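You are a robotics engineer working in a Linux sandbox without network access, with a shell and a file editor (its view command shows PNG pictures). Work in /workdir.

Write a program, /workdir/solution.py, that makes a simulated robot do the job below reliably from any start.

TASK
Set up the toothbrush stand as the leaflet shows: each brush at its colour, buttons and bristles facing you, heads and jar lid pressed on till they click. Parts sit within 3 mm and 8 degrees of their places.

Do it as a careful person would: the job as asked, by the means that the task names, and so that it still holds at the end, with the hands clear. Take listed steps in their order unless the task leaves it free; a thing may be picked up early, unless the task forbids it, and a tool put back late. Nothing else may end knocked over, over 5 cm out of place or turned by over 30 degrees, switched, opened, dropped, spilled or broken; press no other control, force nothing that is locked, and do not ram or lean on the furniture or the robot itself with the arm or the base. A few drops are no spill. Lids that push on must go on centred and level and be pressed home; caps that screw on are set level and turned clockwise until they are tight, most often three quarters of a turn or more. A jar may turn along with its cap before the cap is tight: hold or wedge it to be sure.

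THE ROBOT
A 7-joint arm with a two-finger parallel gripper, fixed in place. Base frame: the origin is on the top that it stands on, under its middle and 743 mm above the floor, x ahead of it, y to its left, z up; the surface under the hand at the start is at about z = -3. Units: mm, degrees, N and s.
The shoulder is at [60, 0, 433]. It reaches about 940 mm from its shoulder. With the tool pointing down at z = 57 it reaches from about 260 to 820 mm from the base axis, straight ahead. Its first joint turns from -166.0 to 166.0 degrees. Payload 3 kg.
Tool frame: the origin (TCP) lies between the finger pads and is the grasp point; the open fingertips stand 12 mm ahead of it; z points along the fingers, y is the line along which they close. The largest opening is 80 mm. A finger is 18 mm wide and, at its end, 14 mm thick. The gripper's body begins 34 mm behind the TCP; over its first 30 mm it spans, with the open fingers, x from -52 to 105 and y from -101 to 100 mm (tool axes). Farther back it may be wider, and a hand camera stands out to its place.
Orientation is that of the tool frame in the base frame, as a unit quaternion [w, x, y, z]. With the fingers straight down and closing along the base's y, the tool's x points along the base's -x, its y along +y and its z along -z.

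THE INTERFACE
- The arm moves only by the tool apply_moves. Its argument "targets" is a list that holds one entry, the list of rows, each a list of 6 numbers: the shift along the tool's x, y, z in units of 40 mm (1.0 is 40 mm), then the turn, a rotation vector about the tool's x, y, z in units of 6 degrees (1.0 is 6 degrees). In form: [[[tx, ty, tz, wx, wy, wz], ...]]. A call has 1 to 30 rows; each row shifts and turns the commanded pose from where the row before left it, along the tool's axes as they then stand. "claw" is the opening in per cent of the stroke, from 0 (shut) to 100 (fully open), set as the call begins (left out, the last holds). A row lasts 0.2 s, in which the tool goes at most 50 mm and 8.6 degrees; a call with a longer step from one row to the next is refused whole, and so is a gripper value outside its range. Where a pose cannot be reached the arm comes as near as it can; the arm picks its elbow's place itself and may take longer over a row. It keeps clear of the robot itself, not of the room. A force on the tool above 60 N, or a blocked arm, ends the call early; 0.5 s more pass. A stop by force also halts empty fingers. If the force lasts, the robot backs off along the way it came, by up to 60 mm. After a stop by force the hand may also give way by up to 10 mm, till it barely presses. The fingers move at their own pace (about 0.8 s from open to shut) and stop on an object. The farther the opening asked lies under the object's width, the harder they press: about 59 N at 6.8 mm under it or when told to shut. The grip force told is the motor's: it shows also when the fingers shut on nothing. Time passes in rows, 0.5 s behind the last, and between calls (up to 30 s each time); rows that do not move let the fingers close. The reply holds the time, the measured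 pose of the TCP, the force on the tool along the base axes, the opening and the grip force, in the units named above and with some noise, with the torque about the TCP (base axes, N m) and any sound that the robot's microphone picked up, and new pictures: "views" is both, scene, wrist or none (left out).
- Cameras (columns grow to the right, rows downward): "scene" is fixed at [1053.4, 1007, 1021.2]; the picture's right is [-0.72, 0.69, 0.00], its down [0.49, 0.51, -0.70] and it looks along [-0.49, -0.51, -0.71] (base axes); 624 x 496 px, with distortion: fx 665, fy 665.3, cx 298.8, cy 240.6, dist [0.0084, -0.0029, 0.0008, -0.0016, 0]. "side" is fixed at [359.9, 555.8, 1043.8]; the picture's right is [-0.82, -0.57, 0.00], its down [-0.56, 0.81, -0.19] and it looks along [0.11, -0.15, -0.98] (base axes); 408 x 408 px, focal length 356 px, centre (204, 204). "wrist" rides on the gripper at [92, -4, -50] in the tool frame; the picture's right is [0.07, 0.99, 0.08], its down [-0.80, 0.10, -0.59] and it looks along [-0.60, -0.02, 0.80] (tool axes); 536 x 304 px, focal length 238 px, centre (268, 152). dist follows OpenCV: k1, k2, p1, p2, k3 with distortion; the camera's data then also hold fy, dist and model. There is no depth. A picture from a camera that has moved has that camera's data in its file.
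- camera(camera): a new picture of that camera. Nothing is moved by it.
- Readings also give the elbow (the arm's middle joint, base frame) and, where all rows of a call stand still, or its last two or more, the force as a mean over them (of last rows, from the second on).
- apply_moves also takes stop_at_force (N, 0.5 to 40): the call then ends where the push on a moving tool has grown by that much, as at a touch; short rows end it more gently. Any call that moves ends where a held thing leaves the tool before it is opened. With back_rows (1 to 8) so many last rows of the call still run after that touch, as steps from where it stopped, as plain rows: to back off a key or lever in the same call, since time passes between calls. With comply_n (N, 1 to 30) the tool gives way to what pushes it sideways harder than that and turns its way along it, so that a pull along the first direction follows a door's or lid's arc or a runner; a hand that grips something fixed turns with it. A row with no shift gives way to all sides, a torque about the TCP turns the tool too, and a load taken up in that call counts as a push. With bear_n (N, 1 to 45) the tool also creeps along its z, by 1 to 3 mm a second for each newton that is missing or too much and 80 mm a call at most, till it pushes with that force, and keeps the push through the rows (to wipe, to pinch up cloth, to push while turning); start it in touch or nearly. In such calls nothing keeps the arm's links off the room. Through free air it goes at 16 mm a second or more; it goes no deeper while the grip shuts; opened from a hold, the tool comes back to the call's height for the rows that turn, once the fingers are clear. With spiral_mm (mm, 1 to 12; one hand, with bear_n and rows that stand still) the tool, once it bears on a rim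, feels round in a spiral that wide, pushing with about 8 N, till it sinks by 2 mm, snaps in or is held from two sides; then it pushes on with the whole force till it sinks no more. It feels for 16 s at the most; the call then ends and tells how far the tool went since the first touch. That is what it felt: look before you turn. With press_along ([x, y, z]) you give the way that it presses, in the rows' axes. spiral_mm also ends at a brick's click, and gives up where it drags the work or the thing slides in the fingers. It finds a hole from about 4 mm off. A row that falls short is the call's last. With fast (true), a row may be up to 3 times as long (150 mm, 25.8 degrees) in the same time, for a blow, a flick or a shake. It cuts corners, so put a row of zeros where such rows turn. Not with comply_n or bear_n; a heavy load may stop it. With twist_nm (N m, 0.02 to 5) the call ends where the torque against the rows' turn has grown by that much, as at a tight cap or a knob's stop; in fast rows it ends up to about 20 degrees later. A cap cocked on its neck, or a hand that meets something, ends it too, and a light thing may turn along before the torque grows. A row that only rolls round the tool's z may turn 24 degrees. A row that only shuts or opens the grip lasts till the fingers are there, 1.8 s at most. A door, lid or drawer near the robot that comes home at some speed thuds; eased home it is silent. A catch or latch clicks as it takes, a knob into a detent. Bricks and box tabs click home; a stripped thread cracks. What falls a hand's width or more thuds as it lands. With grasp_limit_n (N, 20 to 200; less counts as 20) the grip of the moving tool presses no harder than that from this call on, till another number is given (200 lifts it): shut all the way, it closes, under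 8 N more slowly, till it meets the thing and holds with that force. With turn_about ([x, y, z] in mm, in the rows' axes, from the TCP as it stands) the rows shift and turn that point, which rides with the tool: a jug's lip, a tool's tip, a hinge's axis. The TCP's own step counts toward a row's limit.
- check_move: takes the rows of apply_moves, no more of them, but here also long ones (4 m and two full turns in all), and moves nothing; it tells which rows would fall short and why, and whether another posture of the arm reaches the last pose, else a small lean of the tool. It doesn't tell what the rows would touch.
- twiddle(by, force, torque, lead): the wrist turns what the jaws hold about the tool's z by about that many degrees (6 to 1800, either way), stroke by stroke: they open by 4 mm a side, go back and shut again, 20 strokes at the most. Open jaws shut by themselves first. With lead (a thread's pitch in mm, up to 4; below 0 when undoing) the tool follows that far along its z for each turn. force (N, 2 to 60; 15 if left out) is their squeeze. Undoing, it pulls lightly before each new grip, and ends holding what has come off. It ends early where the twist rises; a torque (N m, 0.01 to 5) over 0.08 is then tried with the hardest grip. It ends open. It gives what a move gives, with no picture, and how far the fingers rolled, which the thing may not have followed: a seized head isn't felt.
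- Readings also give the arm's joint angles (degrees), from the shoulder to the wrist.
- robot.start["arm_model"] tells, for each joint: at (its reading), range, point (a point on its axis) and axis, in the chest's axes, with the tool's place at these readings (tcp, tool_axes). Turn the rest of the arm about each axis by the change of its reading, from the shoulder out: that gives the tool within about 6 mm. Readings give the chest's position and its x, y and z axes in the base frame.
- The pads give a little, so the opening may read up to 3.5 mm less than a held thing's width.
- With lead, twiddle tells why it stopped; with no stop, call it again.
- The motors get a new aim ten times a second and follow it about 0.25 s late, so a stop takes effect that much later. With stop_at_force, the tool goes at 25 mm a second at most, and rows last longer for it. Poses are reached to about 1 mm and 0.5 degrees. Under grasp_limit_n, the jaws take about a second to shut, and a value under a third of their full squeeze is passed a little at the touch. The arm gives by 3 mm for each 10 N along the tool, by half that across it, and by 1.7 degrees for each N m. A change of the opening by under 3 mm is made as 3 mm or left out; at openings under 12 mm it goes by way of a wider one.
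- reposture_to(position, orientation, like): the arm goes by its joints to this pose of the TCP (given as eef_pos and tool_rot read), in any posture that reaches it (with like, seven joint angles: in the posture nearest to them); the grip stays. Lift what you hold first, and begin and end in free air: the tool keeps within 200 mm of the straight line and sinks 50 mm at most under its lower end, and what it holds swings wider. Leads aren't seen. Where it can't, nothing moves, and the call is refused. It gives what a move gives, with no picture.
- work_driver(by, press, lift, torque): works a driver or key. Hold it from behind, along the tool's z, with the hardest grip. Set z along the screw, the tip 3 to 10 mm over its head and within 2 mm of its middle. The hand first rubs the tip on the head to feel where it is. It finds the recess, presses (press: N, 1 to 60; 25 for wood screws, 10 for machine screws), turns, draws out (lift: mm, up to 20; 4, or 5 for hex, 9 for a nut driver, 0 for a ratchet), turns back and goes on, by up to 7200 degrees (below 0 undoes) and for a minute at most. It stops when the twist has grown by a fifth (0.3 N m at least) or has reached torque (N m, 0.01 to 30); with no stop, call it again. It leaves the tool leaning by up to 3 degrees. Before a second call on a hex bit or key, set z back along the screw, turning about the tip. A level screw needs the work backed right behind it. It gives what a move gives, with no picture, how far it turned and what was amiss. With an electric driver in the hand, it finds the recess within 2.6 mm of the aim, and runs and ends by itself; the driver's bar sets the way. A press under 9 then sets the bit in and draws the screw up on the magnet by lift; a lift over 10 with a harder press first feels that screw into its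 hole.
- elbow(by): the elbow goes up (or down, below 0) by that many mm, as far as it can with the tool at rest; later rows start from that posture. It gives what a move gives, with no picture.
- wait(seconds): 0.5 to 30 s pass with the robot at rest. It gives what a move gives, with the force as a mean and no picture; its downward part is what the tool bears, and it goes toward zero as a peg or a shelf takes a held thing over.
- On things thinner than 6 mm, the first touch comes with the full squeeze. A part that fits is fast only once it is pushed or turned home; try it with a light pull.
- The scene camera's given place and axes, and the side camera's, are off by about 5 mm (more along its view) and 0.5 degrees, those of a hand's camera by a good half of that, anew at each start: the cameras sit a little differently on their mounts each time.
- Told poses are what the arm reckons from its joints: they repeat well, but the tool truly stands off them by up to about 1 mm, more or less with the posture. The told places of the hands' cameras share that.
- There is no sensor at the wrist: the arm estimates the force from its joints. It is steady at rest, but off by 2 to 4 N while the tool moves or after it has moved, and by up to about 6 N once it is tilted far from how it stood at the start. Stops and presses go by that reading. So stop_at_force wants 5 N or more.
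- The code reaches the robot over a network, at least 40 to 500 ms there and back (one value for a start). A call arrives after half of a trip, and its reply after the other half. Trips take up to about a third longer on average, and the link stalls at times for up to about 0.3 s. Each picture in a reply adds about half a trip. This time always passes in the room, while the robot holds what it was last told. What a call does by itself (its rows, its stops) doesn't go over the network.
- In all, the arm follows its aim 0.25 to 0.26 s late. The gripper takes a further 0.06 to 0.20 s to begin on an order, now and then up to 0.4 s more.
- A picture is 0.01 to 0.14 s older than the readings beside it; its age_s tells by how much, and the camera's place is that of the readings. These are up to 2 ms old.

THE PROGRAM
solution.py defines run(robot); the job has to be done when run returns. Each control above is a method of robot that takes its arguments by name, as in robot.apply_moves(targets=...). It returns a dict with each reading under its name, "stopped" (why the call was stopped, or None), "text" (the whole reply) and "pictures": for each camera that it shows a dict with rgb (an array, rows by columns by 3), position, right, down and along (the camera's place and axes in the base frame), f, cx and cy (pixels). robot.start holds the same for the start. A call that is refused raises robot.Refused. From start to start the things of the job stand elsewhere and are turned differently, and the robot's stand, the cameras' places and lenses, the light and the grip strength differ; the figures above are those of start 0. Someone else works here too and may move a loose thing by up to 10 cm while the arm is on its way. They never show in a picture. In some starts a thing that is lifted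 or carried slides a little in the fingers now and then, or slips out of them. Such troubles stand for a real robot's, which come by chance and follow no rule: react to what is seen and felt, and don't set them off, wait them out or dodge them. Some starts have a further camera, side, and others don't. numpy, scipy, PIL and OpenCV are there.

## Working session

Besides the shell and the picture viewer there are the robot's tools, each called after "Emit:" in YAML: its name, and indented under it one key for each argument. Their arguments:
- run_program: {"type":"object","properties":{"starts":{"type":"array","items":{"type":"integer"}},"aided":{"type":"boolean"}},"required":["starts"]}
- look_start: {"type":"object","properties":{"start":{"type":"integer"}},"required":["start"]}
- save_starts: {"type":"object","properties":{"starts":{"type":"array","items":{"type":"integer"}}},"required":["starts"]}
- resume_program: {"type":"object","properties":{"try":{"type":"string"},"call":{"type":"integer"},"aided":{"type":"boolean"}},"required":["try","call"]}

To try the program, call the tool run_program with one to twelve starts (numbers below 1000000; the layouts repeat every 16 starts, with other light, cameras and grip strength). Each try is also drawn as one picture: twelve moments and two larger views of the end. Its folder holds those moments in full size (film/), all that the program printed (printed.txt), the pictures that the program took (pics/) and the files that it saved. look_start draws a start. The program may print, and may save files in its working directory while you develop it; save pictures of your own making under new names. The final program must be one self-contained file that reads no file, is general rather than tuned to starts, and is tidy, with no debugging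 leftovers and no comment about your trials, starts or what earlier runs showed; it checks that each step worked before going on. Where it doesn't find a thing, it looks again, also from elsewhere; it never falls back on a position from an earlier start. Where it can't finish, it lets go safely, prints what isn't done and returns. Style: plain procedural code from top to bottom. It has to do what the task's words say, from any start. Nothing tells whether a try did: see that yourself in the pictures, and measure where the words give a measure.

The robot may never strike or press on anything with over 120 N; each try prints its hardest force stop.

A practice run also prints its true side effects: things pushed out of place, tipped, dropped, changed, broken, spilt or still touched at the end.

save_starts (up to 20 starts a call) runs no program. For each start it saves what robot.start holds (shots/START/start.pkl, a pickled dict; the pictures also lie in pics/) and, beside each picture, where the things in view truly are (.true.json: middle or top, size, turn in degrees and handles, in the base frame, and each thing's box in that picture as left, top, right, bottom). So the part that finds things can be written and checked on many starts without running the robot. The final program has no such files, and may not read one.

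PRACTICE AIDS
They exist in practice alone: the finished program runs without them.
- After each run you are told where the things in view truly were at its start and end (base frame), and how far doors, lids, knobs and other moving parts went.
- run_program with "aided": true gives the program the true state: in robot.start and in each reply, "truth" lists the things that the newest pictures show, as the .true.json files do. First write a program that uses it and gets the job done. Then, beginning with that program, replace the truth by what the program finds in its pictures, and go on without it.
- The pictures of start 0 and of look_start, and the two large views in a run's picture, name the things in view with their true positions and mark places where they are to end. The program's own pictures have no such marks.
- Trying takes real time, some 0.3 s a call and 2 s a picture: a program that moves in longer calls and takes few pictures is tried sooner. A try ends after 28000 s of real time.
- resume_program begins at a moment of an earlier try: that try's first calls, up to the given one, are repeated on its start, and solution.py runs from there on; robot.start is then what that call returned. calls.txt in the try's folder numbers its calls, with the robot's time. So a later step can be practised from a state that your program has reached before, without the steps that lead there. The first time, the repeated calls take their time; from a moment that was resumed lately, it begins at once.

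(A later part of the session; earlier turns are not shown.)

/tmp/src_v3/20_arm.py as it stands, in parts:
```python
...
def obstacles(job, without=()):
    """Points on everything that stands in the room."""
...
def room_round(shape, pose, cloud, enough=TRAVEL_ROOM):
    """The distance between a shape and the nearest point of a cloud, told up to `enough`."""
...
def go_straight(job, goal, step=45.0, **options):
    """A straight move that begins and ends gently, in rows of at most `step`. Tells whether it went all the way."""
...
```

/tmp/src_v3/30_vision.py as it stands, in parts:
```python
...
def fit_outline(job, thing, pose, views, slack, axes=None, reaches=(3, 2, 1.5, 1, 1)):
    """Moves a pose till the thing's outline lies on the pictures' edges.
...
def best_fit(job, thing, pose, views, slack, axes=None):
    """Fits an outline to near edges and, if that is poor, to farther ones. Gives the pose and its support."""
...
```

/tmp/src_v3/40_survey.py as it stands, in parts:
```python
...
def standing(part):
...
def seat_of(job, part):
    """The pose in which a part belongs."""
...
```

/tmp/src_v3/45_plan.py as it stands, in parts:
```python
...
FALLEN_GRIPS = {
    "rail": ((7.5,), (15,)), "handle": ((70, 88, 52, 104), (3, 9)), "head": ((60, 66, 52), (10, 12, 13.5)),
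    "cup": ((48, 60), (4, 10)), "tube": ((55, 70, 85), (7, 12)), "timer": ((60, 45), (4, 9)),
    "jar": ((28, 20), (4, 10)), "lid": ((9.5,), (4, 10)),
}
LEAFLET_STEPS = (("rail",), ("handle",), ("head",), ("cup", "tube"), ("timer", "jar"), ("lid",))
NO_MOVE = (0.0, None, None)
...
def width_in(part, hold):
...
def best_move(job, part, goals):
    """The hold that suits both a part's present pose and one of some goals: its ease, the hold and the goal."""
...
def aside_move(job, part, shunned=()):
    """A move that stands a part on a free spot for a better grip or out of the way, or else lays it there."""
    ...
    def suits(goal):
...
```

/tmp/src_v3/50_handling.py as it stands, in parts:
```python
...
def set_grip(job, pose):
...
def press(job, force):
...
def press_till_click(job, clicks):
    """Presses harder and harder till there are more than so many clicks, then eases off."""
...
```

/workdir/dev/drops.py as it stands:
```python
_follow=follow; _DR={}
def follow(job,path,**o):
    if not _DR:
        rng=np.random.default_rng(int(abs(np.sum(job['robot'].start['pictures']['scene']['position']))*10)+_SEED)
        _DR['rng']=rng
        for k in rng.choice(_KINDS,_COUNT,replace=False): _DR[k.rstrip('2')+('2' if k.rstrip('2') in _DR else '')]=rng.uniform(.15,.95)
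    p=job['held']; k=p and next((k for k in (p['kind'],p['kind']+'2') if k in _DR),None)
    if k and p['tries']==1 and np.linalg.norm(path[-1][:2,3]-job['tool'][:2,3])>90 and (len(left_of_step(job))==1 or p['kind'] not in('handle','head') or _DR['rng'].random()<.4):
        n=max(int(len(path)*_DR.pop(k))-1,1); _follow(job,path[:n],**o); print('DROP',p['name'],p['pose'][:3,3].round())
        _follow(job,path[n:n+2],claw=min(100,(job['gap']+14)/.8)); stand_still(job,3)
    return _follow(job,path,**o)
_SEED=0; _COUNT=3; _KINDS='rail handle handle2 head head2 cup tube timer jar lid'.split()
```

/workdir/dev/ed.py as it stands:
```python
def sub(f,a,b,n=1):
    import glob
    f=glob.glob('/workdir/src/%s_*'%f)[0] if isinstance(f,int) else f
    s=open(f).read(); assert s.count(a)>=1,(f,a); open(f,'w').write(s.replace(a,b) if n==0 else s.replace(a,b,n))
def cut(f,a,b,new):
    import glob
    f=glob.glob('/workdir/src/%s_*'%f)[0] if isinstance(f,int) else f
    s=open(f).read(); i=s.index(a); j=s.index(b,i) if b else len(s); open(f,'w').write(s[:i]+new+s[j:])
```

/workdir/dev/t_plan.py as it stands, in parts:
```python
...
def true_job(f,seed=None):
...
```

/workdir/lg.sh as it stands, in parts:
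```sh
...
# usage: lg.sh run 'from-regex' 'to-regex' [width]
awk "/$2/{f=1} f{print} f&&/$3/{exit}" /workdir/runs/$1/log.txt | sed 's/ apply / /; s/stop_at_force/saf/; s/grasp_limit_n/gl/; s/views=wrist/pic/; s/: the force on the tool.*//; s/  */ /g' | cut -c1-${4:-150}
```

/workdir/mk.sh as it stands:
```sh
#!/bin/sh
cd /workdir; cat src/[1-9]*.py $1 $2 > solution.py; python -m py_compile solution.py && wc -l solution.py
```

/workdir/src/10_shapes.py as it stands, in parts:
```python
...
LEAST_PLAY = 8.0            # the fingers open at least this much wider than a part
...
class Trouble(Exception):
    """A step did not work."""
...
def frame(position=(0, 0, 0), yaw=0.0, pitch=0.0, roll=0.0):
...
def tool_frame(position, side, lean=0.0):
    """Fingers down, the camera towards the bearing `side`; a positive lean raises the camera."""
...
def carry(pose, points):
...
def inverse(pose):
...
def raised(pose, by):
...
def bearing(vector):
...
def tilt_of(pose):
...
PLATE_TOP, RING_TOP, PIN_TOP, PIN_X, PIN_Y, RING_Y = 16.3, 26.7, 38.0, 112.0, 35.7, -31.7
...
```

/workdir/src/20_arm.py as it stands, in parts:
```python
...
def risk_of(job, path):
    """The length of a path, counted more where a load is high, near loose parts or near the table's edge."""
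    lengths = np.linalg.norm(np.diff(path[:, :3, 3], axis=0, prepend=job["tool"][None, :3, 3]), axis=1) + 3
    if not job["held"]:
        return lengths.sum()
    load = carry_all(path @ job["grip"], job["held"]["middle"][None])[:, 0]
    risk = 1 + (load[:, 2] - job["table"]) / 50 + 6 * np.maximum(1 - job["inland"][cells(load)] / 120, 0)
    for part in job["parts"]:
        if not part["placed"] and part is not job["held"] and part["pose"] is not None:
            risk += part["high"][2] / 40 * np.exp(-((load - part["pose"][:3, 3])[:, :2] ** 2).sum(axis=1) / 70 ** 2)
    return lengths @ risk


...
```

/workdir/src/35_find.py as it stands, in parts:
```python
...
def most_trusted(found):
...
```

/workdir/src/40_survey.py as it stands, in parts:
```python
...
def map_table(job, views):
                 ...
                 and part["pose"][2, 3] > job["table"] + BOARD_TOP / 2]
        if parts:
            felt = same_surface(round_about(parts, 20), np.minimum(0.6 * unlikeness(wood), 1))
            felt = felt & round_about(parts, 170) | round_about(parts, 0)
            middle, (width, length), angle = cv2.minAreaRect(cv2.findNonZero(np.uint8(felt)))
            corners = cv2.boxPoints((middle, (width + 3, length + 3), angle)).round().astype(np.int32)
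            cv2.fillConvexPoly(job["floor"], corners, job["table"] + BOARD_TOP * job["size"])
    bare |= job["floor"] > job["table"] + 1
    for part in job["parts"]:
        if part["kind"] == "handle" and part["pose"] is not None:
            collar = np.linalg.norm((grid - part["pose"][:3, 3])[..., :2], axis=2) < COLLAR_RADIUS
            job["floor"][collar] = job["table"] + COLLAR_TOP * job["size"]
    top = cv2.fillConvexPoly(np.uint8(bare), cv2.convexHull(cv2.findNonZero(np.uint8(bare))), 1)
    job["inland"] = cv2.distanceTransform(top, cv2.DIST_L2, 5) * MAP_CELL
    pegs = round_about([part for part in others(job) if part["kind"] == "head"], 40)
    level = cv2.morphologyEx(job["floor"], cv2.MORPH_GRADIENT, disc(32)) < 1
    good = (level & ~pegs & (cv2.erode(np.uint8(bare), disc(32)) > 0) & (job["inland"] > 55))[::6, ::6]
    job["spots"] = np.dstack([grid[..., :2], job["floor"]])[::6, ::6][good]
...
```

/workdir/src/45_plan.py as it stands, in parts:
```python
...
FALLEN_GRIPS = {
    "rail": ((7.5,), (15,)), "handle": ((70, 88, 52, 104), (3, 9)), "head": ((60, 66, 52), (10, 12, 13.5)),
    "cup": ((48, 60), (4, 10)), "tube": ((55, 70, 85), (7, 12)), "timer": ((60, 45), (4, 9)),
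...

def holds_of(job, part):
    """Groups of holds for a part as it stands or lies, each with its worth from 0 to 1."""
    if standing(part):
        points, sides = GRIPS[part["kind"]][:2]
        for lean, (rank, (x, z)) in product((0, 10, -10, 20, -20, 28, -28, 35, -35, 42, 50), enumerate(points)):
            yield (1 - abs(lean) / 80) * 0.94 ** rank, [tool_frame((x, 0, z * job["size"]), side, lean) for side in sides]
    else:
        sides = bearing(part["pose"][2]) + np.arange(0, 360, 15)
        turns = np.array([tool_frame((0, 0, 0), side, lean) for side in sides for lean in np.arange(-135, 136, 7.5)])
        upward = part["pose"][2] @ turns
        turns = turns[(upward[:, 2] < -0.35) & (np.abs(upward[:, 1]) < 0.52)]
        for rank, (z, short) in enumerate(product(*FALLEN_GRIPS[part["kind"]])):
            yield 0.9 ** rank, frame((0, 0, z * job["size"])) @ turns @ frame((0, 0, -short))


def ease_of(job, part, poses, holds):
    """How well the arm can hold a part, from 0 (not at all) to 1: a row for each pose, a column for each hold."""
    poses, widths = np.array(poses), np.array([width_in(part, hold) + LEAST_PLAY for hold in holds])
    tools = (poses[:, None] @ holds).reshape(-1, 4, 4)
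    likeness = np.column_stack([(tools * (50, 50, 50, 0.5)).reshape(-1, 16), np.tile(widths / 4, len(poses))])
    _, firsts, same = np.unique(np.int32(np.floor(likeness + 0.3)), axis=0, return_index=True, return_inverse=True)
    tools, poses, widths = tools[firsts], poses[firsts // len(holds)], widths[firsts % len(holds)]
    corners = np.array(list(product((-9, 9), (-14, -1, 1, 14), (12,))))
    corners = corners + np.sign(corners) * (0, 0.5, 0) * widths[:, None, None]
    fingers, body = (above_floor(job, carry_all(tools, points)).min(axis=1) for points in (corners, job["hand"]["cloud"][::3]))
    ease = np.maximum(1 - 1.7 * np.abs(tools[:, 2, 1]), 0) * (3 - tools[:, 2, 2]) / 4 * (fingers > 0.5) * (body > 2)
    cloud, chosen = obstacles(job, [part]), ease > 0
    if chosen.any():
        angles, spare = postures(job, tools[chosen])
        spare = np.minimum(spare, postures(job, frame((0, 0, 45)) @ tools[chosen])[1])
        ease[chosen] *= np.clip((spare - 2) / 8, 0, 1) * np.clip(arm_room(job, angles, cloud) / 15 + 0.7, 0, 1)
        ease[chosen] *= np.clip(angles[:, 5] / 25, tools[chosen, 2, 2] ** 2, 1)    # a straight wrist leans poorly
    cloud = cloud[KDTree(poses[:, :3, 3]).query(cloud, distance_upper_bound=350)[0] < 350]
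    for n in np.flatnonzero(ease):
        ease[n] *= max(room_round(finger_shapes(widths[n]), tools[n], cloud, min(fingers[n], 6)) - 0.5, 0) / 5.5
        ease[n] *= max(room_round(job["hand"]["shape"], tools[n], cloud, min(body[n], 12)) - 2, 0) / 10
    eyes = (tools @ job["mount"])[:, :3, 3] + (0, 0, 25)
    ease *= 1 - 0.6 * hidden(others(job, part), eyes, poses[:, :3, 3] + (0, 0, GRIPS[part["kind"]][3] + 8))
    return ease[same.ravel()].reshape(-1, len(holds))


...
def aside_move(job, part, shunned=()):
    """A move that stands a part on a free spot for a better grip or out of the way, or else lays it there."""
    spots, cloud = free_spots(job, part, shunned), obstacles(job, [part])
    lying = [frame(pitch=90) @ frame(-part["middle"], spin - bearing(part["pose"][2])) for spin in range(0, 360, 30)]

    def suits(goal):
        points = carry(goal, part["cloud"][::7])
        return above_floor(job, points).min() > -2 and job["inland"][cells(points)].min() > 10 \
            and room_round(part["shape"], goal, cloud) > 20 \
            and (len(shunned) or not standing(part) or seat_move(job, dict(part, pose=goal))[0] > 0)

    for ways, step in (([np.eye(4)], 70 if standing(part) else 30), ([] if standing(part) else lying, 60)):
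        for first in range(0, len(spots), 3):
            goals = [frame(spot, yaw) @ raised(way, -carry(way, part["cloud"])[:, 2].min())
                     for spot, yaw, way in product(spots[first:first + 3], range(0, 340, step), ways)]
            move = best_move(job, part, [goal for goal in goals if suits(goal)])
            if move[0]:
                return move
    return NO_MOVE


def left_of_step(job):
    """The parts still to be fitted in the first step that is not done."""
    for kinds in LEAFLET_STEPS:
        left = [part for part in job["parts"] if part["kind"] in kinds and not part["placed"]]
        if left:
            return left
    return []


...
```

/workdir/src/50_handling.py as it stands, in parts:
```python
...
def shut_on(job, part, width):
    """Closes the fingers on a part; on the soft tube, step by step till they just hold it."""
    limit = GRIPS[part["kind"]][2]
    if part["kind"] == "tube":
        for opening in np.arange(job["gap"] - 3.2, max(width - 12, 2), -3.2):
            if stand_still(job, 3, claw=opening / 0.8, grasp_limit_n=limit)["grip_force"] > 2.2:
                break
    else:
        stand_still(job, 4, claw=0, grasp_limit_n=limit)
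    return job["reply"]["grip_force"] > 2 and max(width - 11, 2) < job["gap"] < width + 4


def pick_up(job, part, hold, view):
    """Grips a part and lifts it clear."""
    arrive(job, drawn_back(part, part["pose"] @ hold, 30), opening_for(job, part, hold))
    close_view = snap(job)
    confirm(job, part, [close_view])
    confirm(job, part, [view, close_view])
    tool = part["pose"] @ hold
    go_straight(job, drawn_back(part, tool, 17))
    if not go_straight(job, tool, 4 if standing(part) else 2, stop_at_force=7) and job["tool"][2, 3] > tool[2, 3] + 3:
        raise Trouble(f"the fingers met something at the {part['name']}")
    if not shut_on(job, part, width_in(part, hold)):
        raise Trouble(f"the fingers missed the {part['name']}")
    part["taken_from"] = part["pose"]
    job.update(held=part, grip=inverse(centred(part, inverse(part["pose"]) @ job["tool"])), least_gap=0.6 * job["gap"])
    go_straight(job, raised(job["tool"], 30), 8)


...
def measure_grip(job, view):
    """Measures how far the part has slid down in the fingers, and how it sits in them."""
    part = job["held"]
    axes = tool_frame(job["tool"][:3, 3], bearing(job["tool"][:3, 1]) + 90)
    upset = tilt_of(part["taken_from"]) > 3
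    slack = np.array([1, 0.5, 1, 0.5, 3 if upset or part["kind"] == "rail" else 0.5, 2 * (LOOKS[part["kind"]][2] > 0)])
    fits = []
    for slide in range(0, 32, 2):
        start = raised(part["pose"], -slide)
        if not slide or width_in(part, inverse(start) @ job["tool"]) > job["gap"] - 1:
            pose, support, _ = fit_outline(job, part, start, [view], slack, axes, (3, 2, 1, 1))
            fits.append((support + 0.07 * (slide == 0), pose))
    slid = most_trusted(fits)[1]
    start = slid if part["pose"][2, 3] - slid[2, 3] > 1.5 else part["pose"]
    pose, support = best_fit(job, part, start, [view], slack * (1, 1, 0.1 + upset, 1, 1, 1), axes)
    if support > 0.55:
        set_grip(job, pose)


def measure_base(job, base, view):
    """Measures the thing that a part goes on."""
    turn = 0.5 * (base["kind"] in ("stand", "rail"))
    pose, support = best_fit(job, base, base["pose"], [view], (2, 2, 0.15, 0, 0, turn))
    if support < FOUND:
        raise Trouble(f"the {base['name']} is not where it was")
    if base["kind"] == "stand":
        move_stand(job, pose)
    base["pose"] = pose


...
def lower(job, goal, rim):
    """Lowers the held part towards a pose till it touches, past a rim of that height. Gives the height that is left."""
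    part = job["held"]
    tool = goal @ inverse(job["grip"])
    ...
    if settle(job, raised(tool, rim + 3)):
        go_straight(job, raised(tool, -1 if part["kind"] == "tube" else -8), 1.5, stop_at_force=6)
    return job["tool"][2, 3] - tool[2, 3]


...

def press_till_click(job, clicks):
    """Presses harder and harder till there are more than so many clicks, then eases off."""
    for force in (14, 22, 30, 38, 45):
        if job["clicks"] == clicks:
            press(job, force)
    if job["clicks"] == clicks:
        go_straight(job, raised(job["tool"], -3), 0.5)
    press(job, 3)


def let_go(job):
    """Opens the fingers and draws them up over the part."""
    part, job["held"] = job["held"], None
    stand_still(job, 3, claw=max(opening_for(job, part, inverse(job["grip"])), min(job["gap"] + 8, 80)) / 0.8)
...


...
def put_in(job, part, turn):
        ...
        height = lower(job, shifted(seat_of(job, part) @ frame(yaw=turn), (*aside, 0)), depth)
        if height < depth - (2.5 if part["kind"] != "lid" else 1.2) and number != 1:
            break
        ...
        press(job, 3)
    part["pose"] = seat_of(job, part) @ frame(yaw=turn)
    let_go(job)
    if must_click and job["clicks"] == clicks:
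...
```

```bash
cd /workdir && cat > /tmp/e.py <<'E'
exec(open('/workdir/dev/ed.py').read())
cut(50,'    fits = []\n    for slide','def measure_base','''    level, sliding = slack * (1, 1, 0.05, 1, 1, 1), slack * (0.05, 1, 1, 1, 0.2, 1)
    fits = [(max(fit_outline(job, part, part["pose"], [view], level, axes)[1] + 0.07, 0.62), part["pose"])]
    for start in (raised(part["pose"], -slide) for slide in range(2, 32, 2)):
        if width_in(part, inverse(start) @ job["tool"]) > job["gap"] - 1:
            fits.append(fit_outline(job, part, start, [view], sliding, axes, (3, 2, 1, 1))[1::-1])
    slid = most_trusted(fits)[1]
    pose, support = best_fit(job, part, slid if part["pose"][2, 3] - slid[2, 3] > 1.5 else part["pose"], [view], level, axes)
    if support > 0.55:
        set_grip(job, pose)


''')
sub(50,'"tube" else -8)','"tube" else -14)')
cut(50,'        if height < depth - (2.5 if','    part["pose"] = seat_of(job, part) @ frame(yaw=turn)\n    let_go','''        inside = height < depth - (2.5 if part["kind"] != "lid" else 1.2) and number != 1
        if inside and (not must_click or press_till_click(job, clicks) or height < depth / 3):
            break
        if inside or height > depth + 1.5:    # it stands on the rim, so the grip's height was misjudged
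            set_grip(job, raised(part["pose"], depth - height))
        go_straight(job, raised(job["tool"], 4 + depth * (number < 2)), 5)
    else:
        raise Trouble(f"the {part['name']} did not go in")
    if height > 2 and not must_click and part["kind"] != "tube":
        press(job, 12)
        press(job, 3)
''')
cut(50,'def press_till_click','def let_go','''def press_till_click(job, clicks):
    """Presses harder and harder till there are more than so many clicks, then eases off. Tells whether anything gave."""
    height = job["tool"][2, 3]
    for force in (14, 22, 30, 38, 45):
        if job["clicks"] == clicks:
            press(job, force)
    if job["clicks"] == clicks:
        go_straight(job, raised(job["tool"], -3), 0.5)
    press(job, 3)
    return job["clicks"] > clicks or job["tool"][2, 3] < height - 2


''')
E
python /tmp/e.py; grep -h -A12 "/lower" runs/01[45]*/log.txt | grep -E "bear_n|/lower" | awk '/lower/{printf "\n%s:", $NF} /bear_n/{match($0,/p\[[^]]*\]/); s=substr($0,RSTART+2,RLENGTH-3); n=split(s,a," "); printf " %s", a[n]; if($0~/snap|click/) printf "*"}' | grep ": " | cut -c1-110; cat dev/t_plan.py
```

```text
3.99: 195.* 195.1
5.32: 195.* 194.8
12.07: 215.4 211.2* 211.3
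13.62: 200. 195.2* 195.3
2.26: 68.9* 69.1
10.54: 198.1 193.8* 193.7
12.42: 198.6 193.9* 194.1
5.91: 194.1* 194.1
13.17: 199.9 198.2 193.7* 193.8
9.40: 184.* 184.1
4.59: 184.* 184.
10.92: 189.2 184.1* 184.
0.35: 187.9
4.49: 186.5* 186.7
-0.20: 202.5
5.41: 184.* 184.
5.77: 194.2 190.1* 190.5
3.82: 199.* 199.3
2.34: 183.1* 183.6
3.16: 66.1 64.6 64.2 63.9 63.7 64.7
13.06: 201.6 199.1 198.2 193.8* 194.2
12.70: 201.6 199.8 198.8 194.5* 194.7
14.17: 212.5 212.5 212.3 212.2 212.1 212.4
11.60: 205.5 199.3 198.5 197.6 193.3* 193.5
12.49: 192.8 187.4* 187.9
12.54: 192. 186.6* 186.7
12.18: 191.1 186.5* 186.5
12.22: 198.5 194.* 194.3
2.24: 66.2 64.7 64.1 63.6 63.2 47.3
11.38: 190.5 189.1 184.8* 184.6
12.96: 192.1 190.7 185.4* 185.7
11.86: 191.3 189.8 184.9* 185.
11.88: 190.8 189.2 185.1* 185.2
1.34: 68.1 68.1 65.2* 65.6
exec(open('/workdir/dev/common.py').read())
import json
def true_job(f,seed=None):
    st=pickle.load(open(f,'rb')); job=new_job(types.SimpleNamespace(start=st)); T={}
    for g in glob.glob(os.path.dirname(f)+'/pics/*.true.json'):
        j=json.load(open(g))
        for t in (j if isinstance(j,list) else j['things']): T[t['name']]=t
    S=tpose(T,'stand'); job['size']=np.ptp(T[TN['red handle']]['foot_top_z'])/SHAFT_TOP; job['table']=job['floor'][:]=S[2,3]
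    job['things']['stand']=new_thing('stand',resized(SHAPES['stand'],job['size']),S,'stand'); job['holes']=dict(zip(BRUSH_COLOURS,HOLES_X))
    parts=new_parts(job)
    for p in parts: p['pose']=tpose(T,p['name'])
    if seed is not None:
        rng=np.random.default_rng(seed); job['holes']=dict(zip(BRUSH_COLOURS,rng.permutation(HOLES_X)))
        for p in parts:
            if p['kind']!='rail': p['pose']=p['pose']@frame(yaw=rng.uniform(0,360))
    job['parts']=parts; L=T[[n for n in T if 'leaflet' in n][0]] if any('leaflet' in n for n in T) else None
    if L: job['things']['leaflet']=new_thing('leaflet',[block(0,310,215,2)],frame((*L['centre'][:2],job['table']),L['yaw'])@frame((0,-97,0),0,0,-30),spacing=10)
    job['inland']=job['floor']*0+150
    job['spots']=carry(frame(S[:3,3],L['yaw'] if L else yaw_of(S)),np.array([(x,y,0) for x in range(-400,401,24) for y in range(-100,130,24)]))
    return job
if __name__=='__main__':
  for f in sorted(glob.glob('/workdir/shots/*/start.pkl'),key=lambda f:int(f.split('/')[-2]))[int(sys.argv[1])::2]:
    n=int(f.split('/')[-2]); job=true_job(f,int(sys.argv[2])+n if len(sys.argv)>2 else None); parts=job['parts']; o=[]; t=time.time()
    while any(not p['placed'] for p in parts):
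        p=next_part(job); p['tries']+=1; seat=seat_of(job,p); e=seat_move(job,p)[0]
        try: m,hold,goal,seated=plan(job,p)
        except Trouble: o.append(p['name']+':NONE'); p['pose']=seat; p['placed']=True; continue
        c=obstacles(job,[p])
        if not seated: o.append('%s:park %s;'%(p['name'],m['name']))
        elif e<.3: o.append('%s %.2f l%d %d,%d;'%(p['name'][0]+p['kind']+('%d'%round(yaw_of(hold)) if p['kind'] in('head','tube') else '%d'%hold[0,3] if p['kind']=='rail' else ''),e,np.degrees(np.arcsin(hold[2,0])).round(),*[room_round(job['hand']['shape'],q@hold,c) for q in (p['pose'],goal)]))
        m['pose']=goal; p['placed']=seated or p['tries']>4
    print(n,round(time.time()-t),' '.join(o),flush=True)
```

```bash
cd /workdir && F='s/ apply / /; s/stop_at_force/saf/; s/grasp_limit_n/gl/; s/views=wrist/pic/; s/press_along=([^)]*)//; s/: the force on the tool.*//; s/  */ /g'; for f in runs/01[45]*/log.txt; do grep -B3 -A14 -E "/lower -> (3.16|2.24)" $f | sed "$F" | cut -c1-140 | sed "s|^|${f:9:7}|"; done
```

```text
start14 505 . n2 p[390.7 371.5 94.3] F[ 0.1 1.8 -0.7] gap39.7 g46 
start14 506 . n9 saf=6 p[390.3 370.5 71.6] F[0. 0.7 1.3] gap39.7 g46 
start14 507 . n12 saf=6 p[390.7 371. 66.9] F[-1.1 1.1 1.3] gap39.7 g46 stopped in row 7
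start14 507 /lower -> 3.16
start14 508 . n6 bear_n=14 p[390.9 371.4 66.1] F[-0.5 0.5 12.8] gap39.7 g45 
start14 509 . n6 bear_n=22 p[391. 371.6 64.6] F[-2.7 -0.4 21.5] gap39.5 g45 
start14 510 . n6 bear_n=30 p[391. 371.8 64.2] F[-4.6 -2.2 29.7] gap39.5 g45 
start14 511 . n6 bear_n=38 p[391.1 372.1 63.9] F[-6.6 -4.1 40.3] gap39.5 g45 
start14 512 . n6 bear_n=45 p[391.1 372.3 63.7] F[-7.5 -4.9 45.8] gap39.5 g45 
start14 513 . n7 p[391. 372.4 63.5] F[-6.7 -4.6 53.2] gap39.5 g44 
start14 514 . n6 bear_n=3 p[390.4 370.7 64.7] F[0.3 2.7 3.8] gap39.5 g45 
start14 515 . n3 claw=61.14 p[390.2 370.7 64.9] F[ 0.7 2.1 -1.2] gap49.4 g0 
start14 516 . n4 p[389.9 370.2 86.9] F[ 0.6 0.8 -1. ] gap49.4 g0 
start14 516 push_on_top lid 4 P[390.8 370.2 44.7 y38.4 t0.0]
start14 517 . n3 p[396. 365.9 92.8] F[-0.6 1.7 -0.8] gap49.4 g0 
start14 518 . n4 claw=0 p[396. 365.9 92.8] F[-0.6 1.7 -0.8] gap0.0 g27 
start14 519 . n12 saf=6 p[396.3 365.7 75.9] F[-0.8 0. 0.7] gap0.0 g26 stopped in row 12
start14 520 . n6 bear_n=14 p[396.7 365.9 75.6] F[-1.4 -1.5 13.1] gap0.0 g26 
start5/ 467 . n2 saf=6 p[293.8 391.6 73. ] F[ 0.1 -1.1 0.3] gap41.0 g22 
start5/ 468 . n2 saf=6 p[294.7 391.7 72.9] F[-0.7 -1. -1.1] gap41.0 g22 
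start5/ 469 . n12 saf=6 p[294.4 391.5 66.9] F[ 0.1 -1.3 -1.3] gap41.0 g22 stopped in row 7
start5/ 469 /lower -> 2.24
start5/ 470 . n6 bear_n=14 p[295.2 392.9 66.2] F[-1.5 -4.1 15.2] gap41.0 g22 
start5/ 471 . n6 bear_n=22 p[295.5 393.6 64.7] F[-3.3 -4.3 21.2] gap41.0 g21 
start5/ 472 . n6 bear_n=30 p[295.3 393.9 64.1] F[-4.4 -5. 29.2] gap41.0 g22 
start5/ 473 . n6 bear_n=38 p[295.3 394.2 63.6] F[-6. -7.7 38.3] gap41.1 g22 
start5/ 474 . n6 bear_n=45 p[295.2 394.5 63.2] F[-6.3 -9.9 44.5] gap41.1 g22 
start5/ 475 . n7 p[294.5 392.7 47.1] F[-1.4 -2.5 9.6] gap41.7 g22 
start5/ 476 . n6 bear_n=3 p[294.6 392.3 47.3] F[-0.2 1.2 2.9] gap41.7 g21 
start5/ 477 . n3 claw=62.99 p[294.6 391.3 46.1] F[-0.4 -0.1 0.1] gap50.7 g0 
start5/ 478 . n5 p[294.5 391.4 89.9] F[ 0.4 -0.9 -3.3] gap50.7 g0 
start5/ 478 push_on_top lid 4 P[294.3 392.0 44.6 y122.4 t0.0]
start5/ 479 . n3 p[293.3 387.6 93.9] F[ 0.3 0.3 -2.5] gap50.7 g0 
start5/ 480 . n4 claw=0 p[293.3 387.7 93.9] F[ 0.2 0.2 -2.5] gap0.0 g15 
start5/ 481 . n11 saf=6 p[293.6 388.3 76.3] F[ 0.9 -1.1 0.5] gap0.0 g15 stopped in row 11
start5/ 482 . n6 bear_n=14 p[294.1 388.7 76.1] F[-2. -4. 14.6] gap0.0 g15 
```

```bash
cd /workdir && cat > /tmp/e.py <<'E'
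exec(open('/workdir/dev/ed.py').read())
sub(50,'or height < depth / 3)','or height < 6)')
cut(45,'        turns = np.array([tool_frame((0, 0, 0), side, lean) for side in sides','def ease_of','''        across = from_above(part, [tool_frame((0, 0, 0), *turn) for turn in product(sides, np.arange(-135, 136, 7.5))])
        endwise = from_above(part, [frame(yaw=side, roll=90) for side in sides])
        levels, shorts = FALLEN_GRIPS[part["kind"]]
        for rank, (z, short) in enumerate(product(levels, shorts)):
            yield 0.9 ** rank, frame((0, 0, z * job["size"])) @ across @ frame((0, 0, -short))
        for x, short in product((0, 6, -6), shorts) if part["kind"] in ("head", "timer") else ():
            yield 0.3 - abs(x) / 60, frame(part["middle"]) @ endwise @ frame((x, 0, -short))


def sound(job, part, hold):
    """Whether the pads take hold of enough of a part, and the hand's body keeps off it."""
    return width_in(part, hold @ frame((0, 0, -2.5))) > 0.7 * width_in(part, hold) \\
        and room_round(job["hand"]["shape"], hold, part["cloud"], 2) > 1.5


''')
sub(45,'def holds_of','''def from_above(part, holds):
    """Those holds of a part in which the fingers point down enough and close about level."""
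    upward = part["pose"][2] @ np.array(holds)
    return np.array(holds)[(upward[:, 2] < -0.35) & (np.abs(upward[:, 1]) < 0.52)]


def holds_of''')
sub(45,'''for hold in holds
                          if worth > best[0] and room_round(job["hand"]["shape"], hold, part["cloud"], 2) > 1.5])''','''for hold in holds if worth > best[0] and is_sound(job, part, hold)])''')
sub(45,'def sound(','def is_sound(')
sub(45,'np.array([width_in(part, hold) + LEAST_PLAY for hold in holds])','np.minimum([width_in(part, hold) + LEAST_PLAY for hold in holds], 80)')
sub(45,'"head": ((60, 66, 52), (10, 12, 13.5))','"head": ((60, 66, 52, 14), (8, 10, 12, 13.5))')
E
python /tmp/e.py; cat > dev/t_mc.py <<'E'
# planning Monte Carlo for fallen parts: t_mc.py kind seed count
__name__='x'; exec(open('/workdir/dev/t_plan.py').read())
def settle_on(job,p,xy,head,spin):
    c=obstacles(job,[p]); c=c[np.hypot(*(c[:,:2]-xy).T)<90]; best=None
    for tilt in range(66,115,3):
        q=frame((*xy,0),head,tilt)@frame(-p['middle'],spin); q=raised(q,job['table']-carry(q,p['cloud'])[:,2].min())
        for h in np.arange(60,-1,-1.):
            if room_round(p['shape'],raised(q,h),c,1)<.3: break
        q=raised(q,h); z=carry(q,p['middle'])[2]
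        if best is None or z<best[0]: best=z,q
    return best
def case(kind,seed):
    rng=np.random.default_rng(seed); n=rng.choice([i for i in range(16) if i!=10]); job=true_job('/workdir/shots/%d/start.pkl'%n)
    k=[i for i,s in enumerate(LEAFLET_STEPS) if kind in s][0]; same=[p for p in job['parts'] if p['kind'] in LEAFLET_STEPS[k]]; p=rng.choice([q for q in same if q['kind']==kind])
    for q in job['parts']:
        if any(q['kind'] in s for s in LEAFLET_STEPS[:k]) or (q['kind'] in LEAFLET_STEPS[k] and q is not p and rng.random()<.5): q['pose']=seat_of(job,q); q['placed']=True
    while True:
        xy=seat_of(job,p)[:2,3]+rng.normal(0,70,2); z,q=settle_on(job,p,xy,rng.uniform(0,360),rng.choice([0,90,180,270,rng.uniform(0,360)]))
        if z<job['table']+45 and carry(inverse(job['things']['leaflet']['pose']),carry(q,p['middle']))[1]<0: break
    p['pose']=q; return job,p,n
if len(sys.argv)>3:
  for seed in range(int(sys.argv[2]),int(sys.argv[2])+int(sys.argv[3])):
    job,p,n=case(sys.argv[1],seed); t=time.time(); m=inverse(job['things']['stand']['pose'])@p['pose']; e,h,g=aside_move(job,p)
    print(seed,'L%d'%n,carry(m,p['middle']).round(),'dir%4.0f'%bearing(m[:3,2]),'NONE' if not e else '%.3f %s %s'%(e,'up' if tilt_of(g)<5 else 'lay','end'*int(abs(h[2,1])>.9)),'%.0fs'%(time.time()-t),flush=True)
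E
(timeout 550 python dev/t_mc.py head 0 25 > /tmp/m1 2>&1 & timeout 550 python dev/t_mc.py head 25 25 > /tmp/m2 2>&1; wait); cat /tmp/m1 /tmp/m2
```

```text
0 L13 [  7. 135.   6.] dir-102 0.500 lay  8s
1 L7 [ 22. -33.  31.] dir 177 0.176 lay end 14s
2 L13 [  21. -102.    6.] dir -35 0.391 up  1s
3 L13 [-124. -191.    5.] dir  83 0.005 up  2s
Traceback (most recent call last):
  File "/workdir/dev/t_mc.py", line 23, in <module>
    job,p,n=case(sys.argv[1],seed); t=time.time(); m=inverse(job['things']['stand']['pose'])@p['pose']; e,h,g=aside_move(job,p)
            ~~~~^^^^^^^^^^^^^^^^^^
  File "/workdir/dev/t_mc.py", line 19, in case
    if z<job['table']+45 and carry(inverse(job['things']['leaflet']['pose']),carry(q,p['middle']))[1]<0: break
                                           ~~~~~~~~~~~~~^^^^^^^^^^^
KeyError: 'leaflet'
25 L7 [-168.  -71.    6.] dir-151 0.569 up  1s
26 L13 [-79. -45.  31.] dir 125 0.197 lay  12s
Traceback (most recent call last):
  File "/workdir/dev/t_mc.py", line 23, in <module>
    job,p,n=case(sys.argv[1],seed); t=time.time(); m=inverse(job['things']['stand']['pose'])@p['pose']; e,h,g=aside_move(job,p)
            ~~~~^^^^^^^^^^^^^^^^^^
  File "/workdir/dev/t_mc.py", line 19, in case
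    if z<job['table']+45 and carry(inverse(job['things']['leaflet']['pose']),carry(q,p['middle']))[1]<0: break
                                           ~~~~~~~~~~~~~^^^^^^^^^^^
KeyError: 'leaflet'
```

```bash
cd /workdir && sed -i "s/and carry(inverse(job\['things'\]\['leaflet'\]\['pose'\]),carry(q,p\['middle'\]))\[1\]<0/and ('leaflet' not in job['things'] or carry(inverse(job['things']['leaflet']['pose']),carry(q,p['middle']))[1]<0)/" dev/t_mc.py; (timeout 550 python dev/t_mc.py head 0 25 > /tmp/m1 2>&1 & timeout 550 python dev/t_mc.py head 25 25 > /tmp/m2 2>&1; wait); cat /tmp/m1 /tmp/m2 | grep -vE " 0\.[1-9].* up"; cat /tmp/m1 /tmp/m2 | wc -l
```

```text
0 L13 [  7. 135.   6.] dir-102 0.500 lay  8s
1 L7 [ 22. -33.  31.] dir 177 0.176 lay end 16s
3 L13 [-124. -191.    5.] dir  83 0.005 up  2s
4 L11 [179. 102.   5.] dir 143 0.201 lay  8s
5 L11 [ 23. -13.  30.] dir   1 0.000 lay end 13s
6 L6 [119.  42.  42.] dir  58 0.005 up  3s
7 L15 [ 62. 109.   6.] dir-178 0.077 lay end 9s
8 L11 [ 99. 139.   6.] dir  12 0.054 up  2s
10 L12 [101.  49.  39.] dir 130 0.124 lay end 14s
11 L2 [-108.   77.   28.] dir -98 0.001 up  3s
12 L9 [-169.   61.    6.] dir  89 0.345 lay  9s
13 L14 [ 0. -8. 34.] dir  53 0.002 lay  15s
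14 L2 [175.  13.   5.] dir 151 NONE 13s
15 L14 [-6. 68. 31.] dir  91 NONE 21s
16 L8 [-91. -12.  32.] dir 170 0.027 up  3s
18 L14 [-153.  -55.    5.] dir  64 0.205 lay  8s
19 L8 [-126.   95.   14.] dir 136 0.002 up  2s
20 L14 [ 29. 136.   9.] dir 123 NONE 16s
21 L4 [47. 79. 14.] dir  18 NONE 14s
22 L12 [-175.    1.    6.] dir-171 0.095 up  2s
24 L5 [-16.  64.  33.] dir 163 NONE 21s
26 L13 [-79. -45.  31.] dir 125 0.197 lay  12s
27 L0 [-20.  77.  25.] dir 158 NONE 13s
28 L9 [102. -27.  35.] dir 163 0.501 lay  15s
29 L15 [-44.  65.  36.] dir  42 NONE 16s
32 L14 [-67. 172.  18.] dir-180 NONE 16s
33 L14 [-62. 107.   9.] dir-150 NONE 15s
35 L1 [-169.   82.    5.] dir 179 0.015 lay end 8s
36 L5 [-152.   -6.   20.] dir  41 0.021 up  3s
38 L3 [ -1. -19.  32.] dir 164 0.173 lay end 17s
39 L15 [112.  16.  38.] dir-126 0.012 up  3s
40 L8 [ 47. 139.  24.] dir  26 NONE 22s
43 L7 [158. 122.   9.] dir 150 0.296 lay  9s
44 L11 [-109.  -28.   31.] dir -87 0.025 up  3s
45 L14 [ 29. 109.   5.] dir   1 NONE 12s
46 L7 [ 41. 159.  43.] dir 106 0.066 lay  14s
48 L1 [-19. 110.   5.] dir  15 0.077 lay end 8s
49 L0 [96. -9. 31.] dir  19 NONE 21s
50
```

```bash
cd /workdir && cat > /tmp/e.py <<'E'
exec(open('/workdir/dev/ed.py').read())
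cut(45,'    for ways, step in','def left_of_step','''    best = NO_MOVE
    for worth, ways, step in [(1, [np.eye(4)], 70)] if standing(part) else [(1, [np.eye(4)], 30), (0.3, lying, 60)]:
        for first in range(0, len(spots), 3):
            if best[0] < 0.1 * worth:
                goals = [frame(spot, yaw) @ raised(way, -carry(way, part["cloud"])[:, 2].min())
                         for spot, yaw, way in product(spots[first:first + 3], range(0, 340, step), ways)]
                ease, hold, goal = best_move(job, part, [goal for goal in goals if suits(goal)])
                best = most_trusted([best, (worth * ease, hold, goal)])
    return best


''')
sub(20,'''counted more where a load is high, near loose parts or near the table's edge."""''','''counted more where a load is high, or would fall on loose parts or out of reach."""''')
sub(20,'''    for part in job["parts"]:
        if not part["placed"] and part is not job["held"]''','''    x, y, _ = carry(inverse(job["things"]["stand"]["pose"]), load).T
    risk += 5 * (np.abs(x) < 200) * (y > PIN_Y + 15)
    for part in job["parts"]:
        if not part["placed"] and part is not job["held"]''')
sub(10,'= 9, 14 ','= 12, 18 ')
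sub('/workdir/dev/drops.py',"_SEED=0; _COUNT=3; _KINDS='rail handle handle2 head head2 cup tube timer jar lid'","_SEED=1; _COUNT=3; _KINDS='handle handle2 head head2 tube timer jar lid'")
sub('/workdir/dev/drops.py',"_follow(job,path[n:n+2],claw","_follow(job,[job['tool']@inverse(path[n-1])@q for q in path[n:n+2]],claw")
E
python /tmp/e.py; ./mk.sh dev/hook.py dev/drops.py; timeout 300 python dev/t_mc.py head 3 4; (timeout 500 python dev/t_plan.py 0 > /tmp/m1 & timeout 500 python dev/t_plan.py 1 > /tmp/m2; wait); cat /tmp/m1 /tmp/m2 | cut -c1-200
```

```text
1923 solution.py
3 L13 [-124. -191.    5.] dir  83 0.230 up  3s
4 L11 [179. 102.   5.] dir 143 0.060 lay  8s
5 L11 [ 23. -13.  30.] dir   1 0.000 lay end 22s
6 L6 [119.  42.  42.] dir  58 0.030 lay  19s
0 31 
2 29 
4 28 
6 28 ttube-90 0.27 l-35 25,25;
8 31 
11 32 
13 34 
15 35 rrail75 0.28 l10 12,25; ghead180 0.05 l35 14,4;
1 39 yhead0 0.08 l-35 18,18;
3 39 
5 29 
7 32 
9 33 
12 29 
14 45 rrail-58 0.20 l10 15,25; bhead180 0.13 l35 25,25;
```

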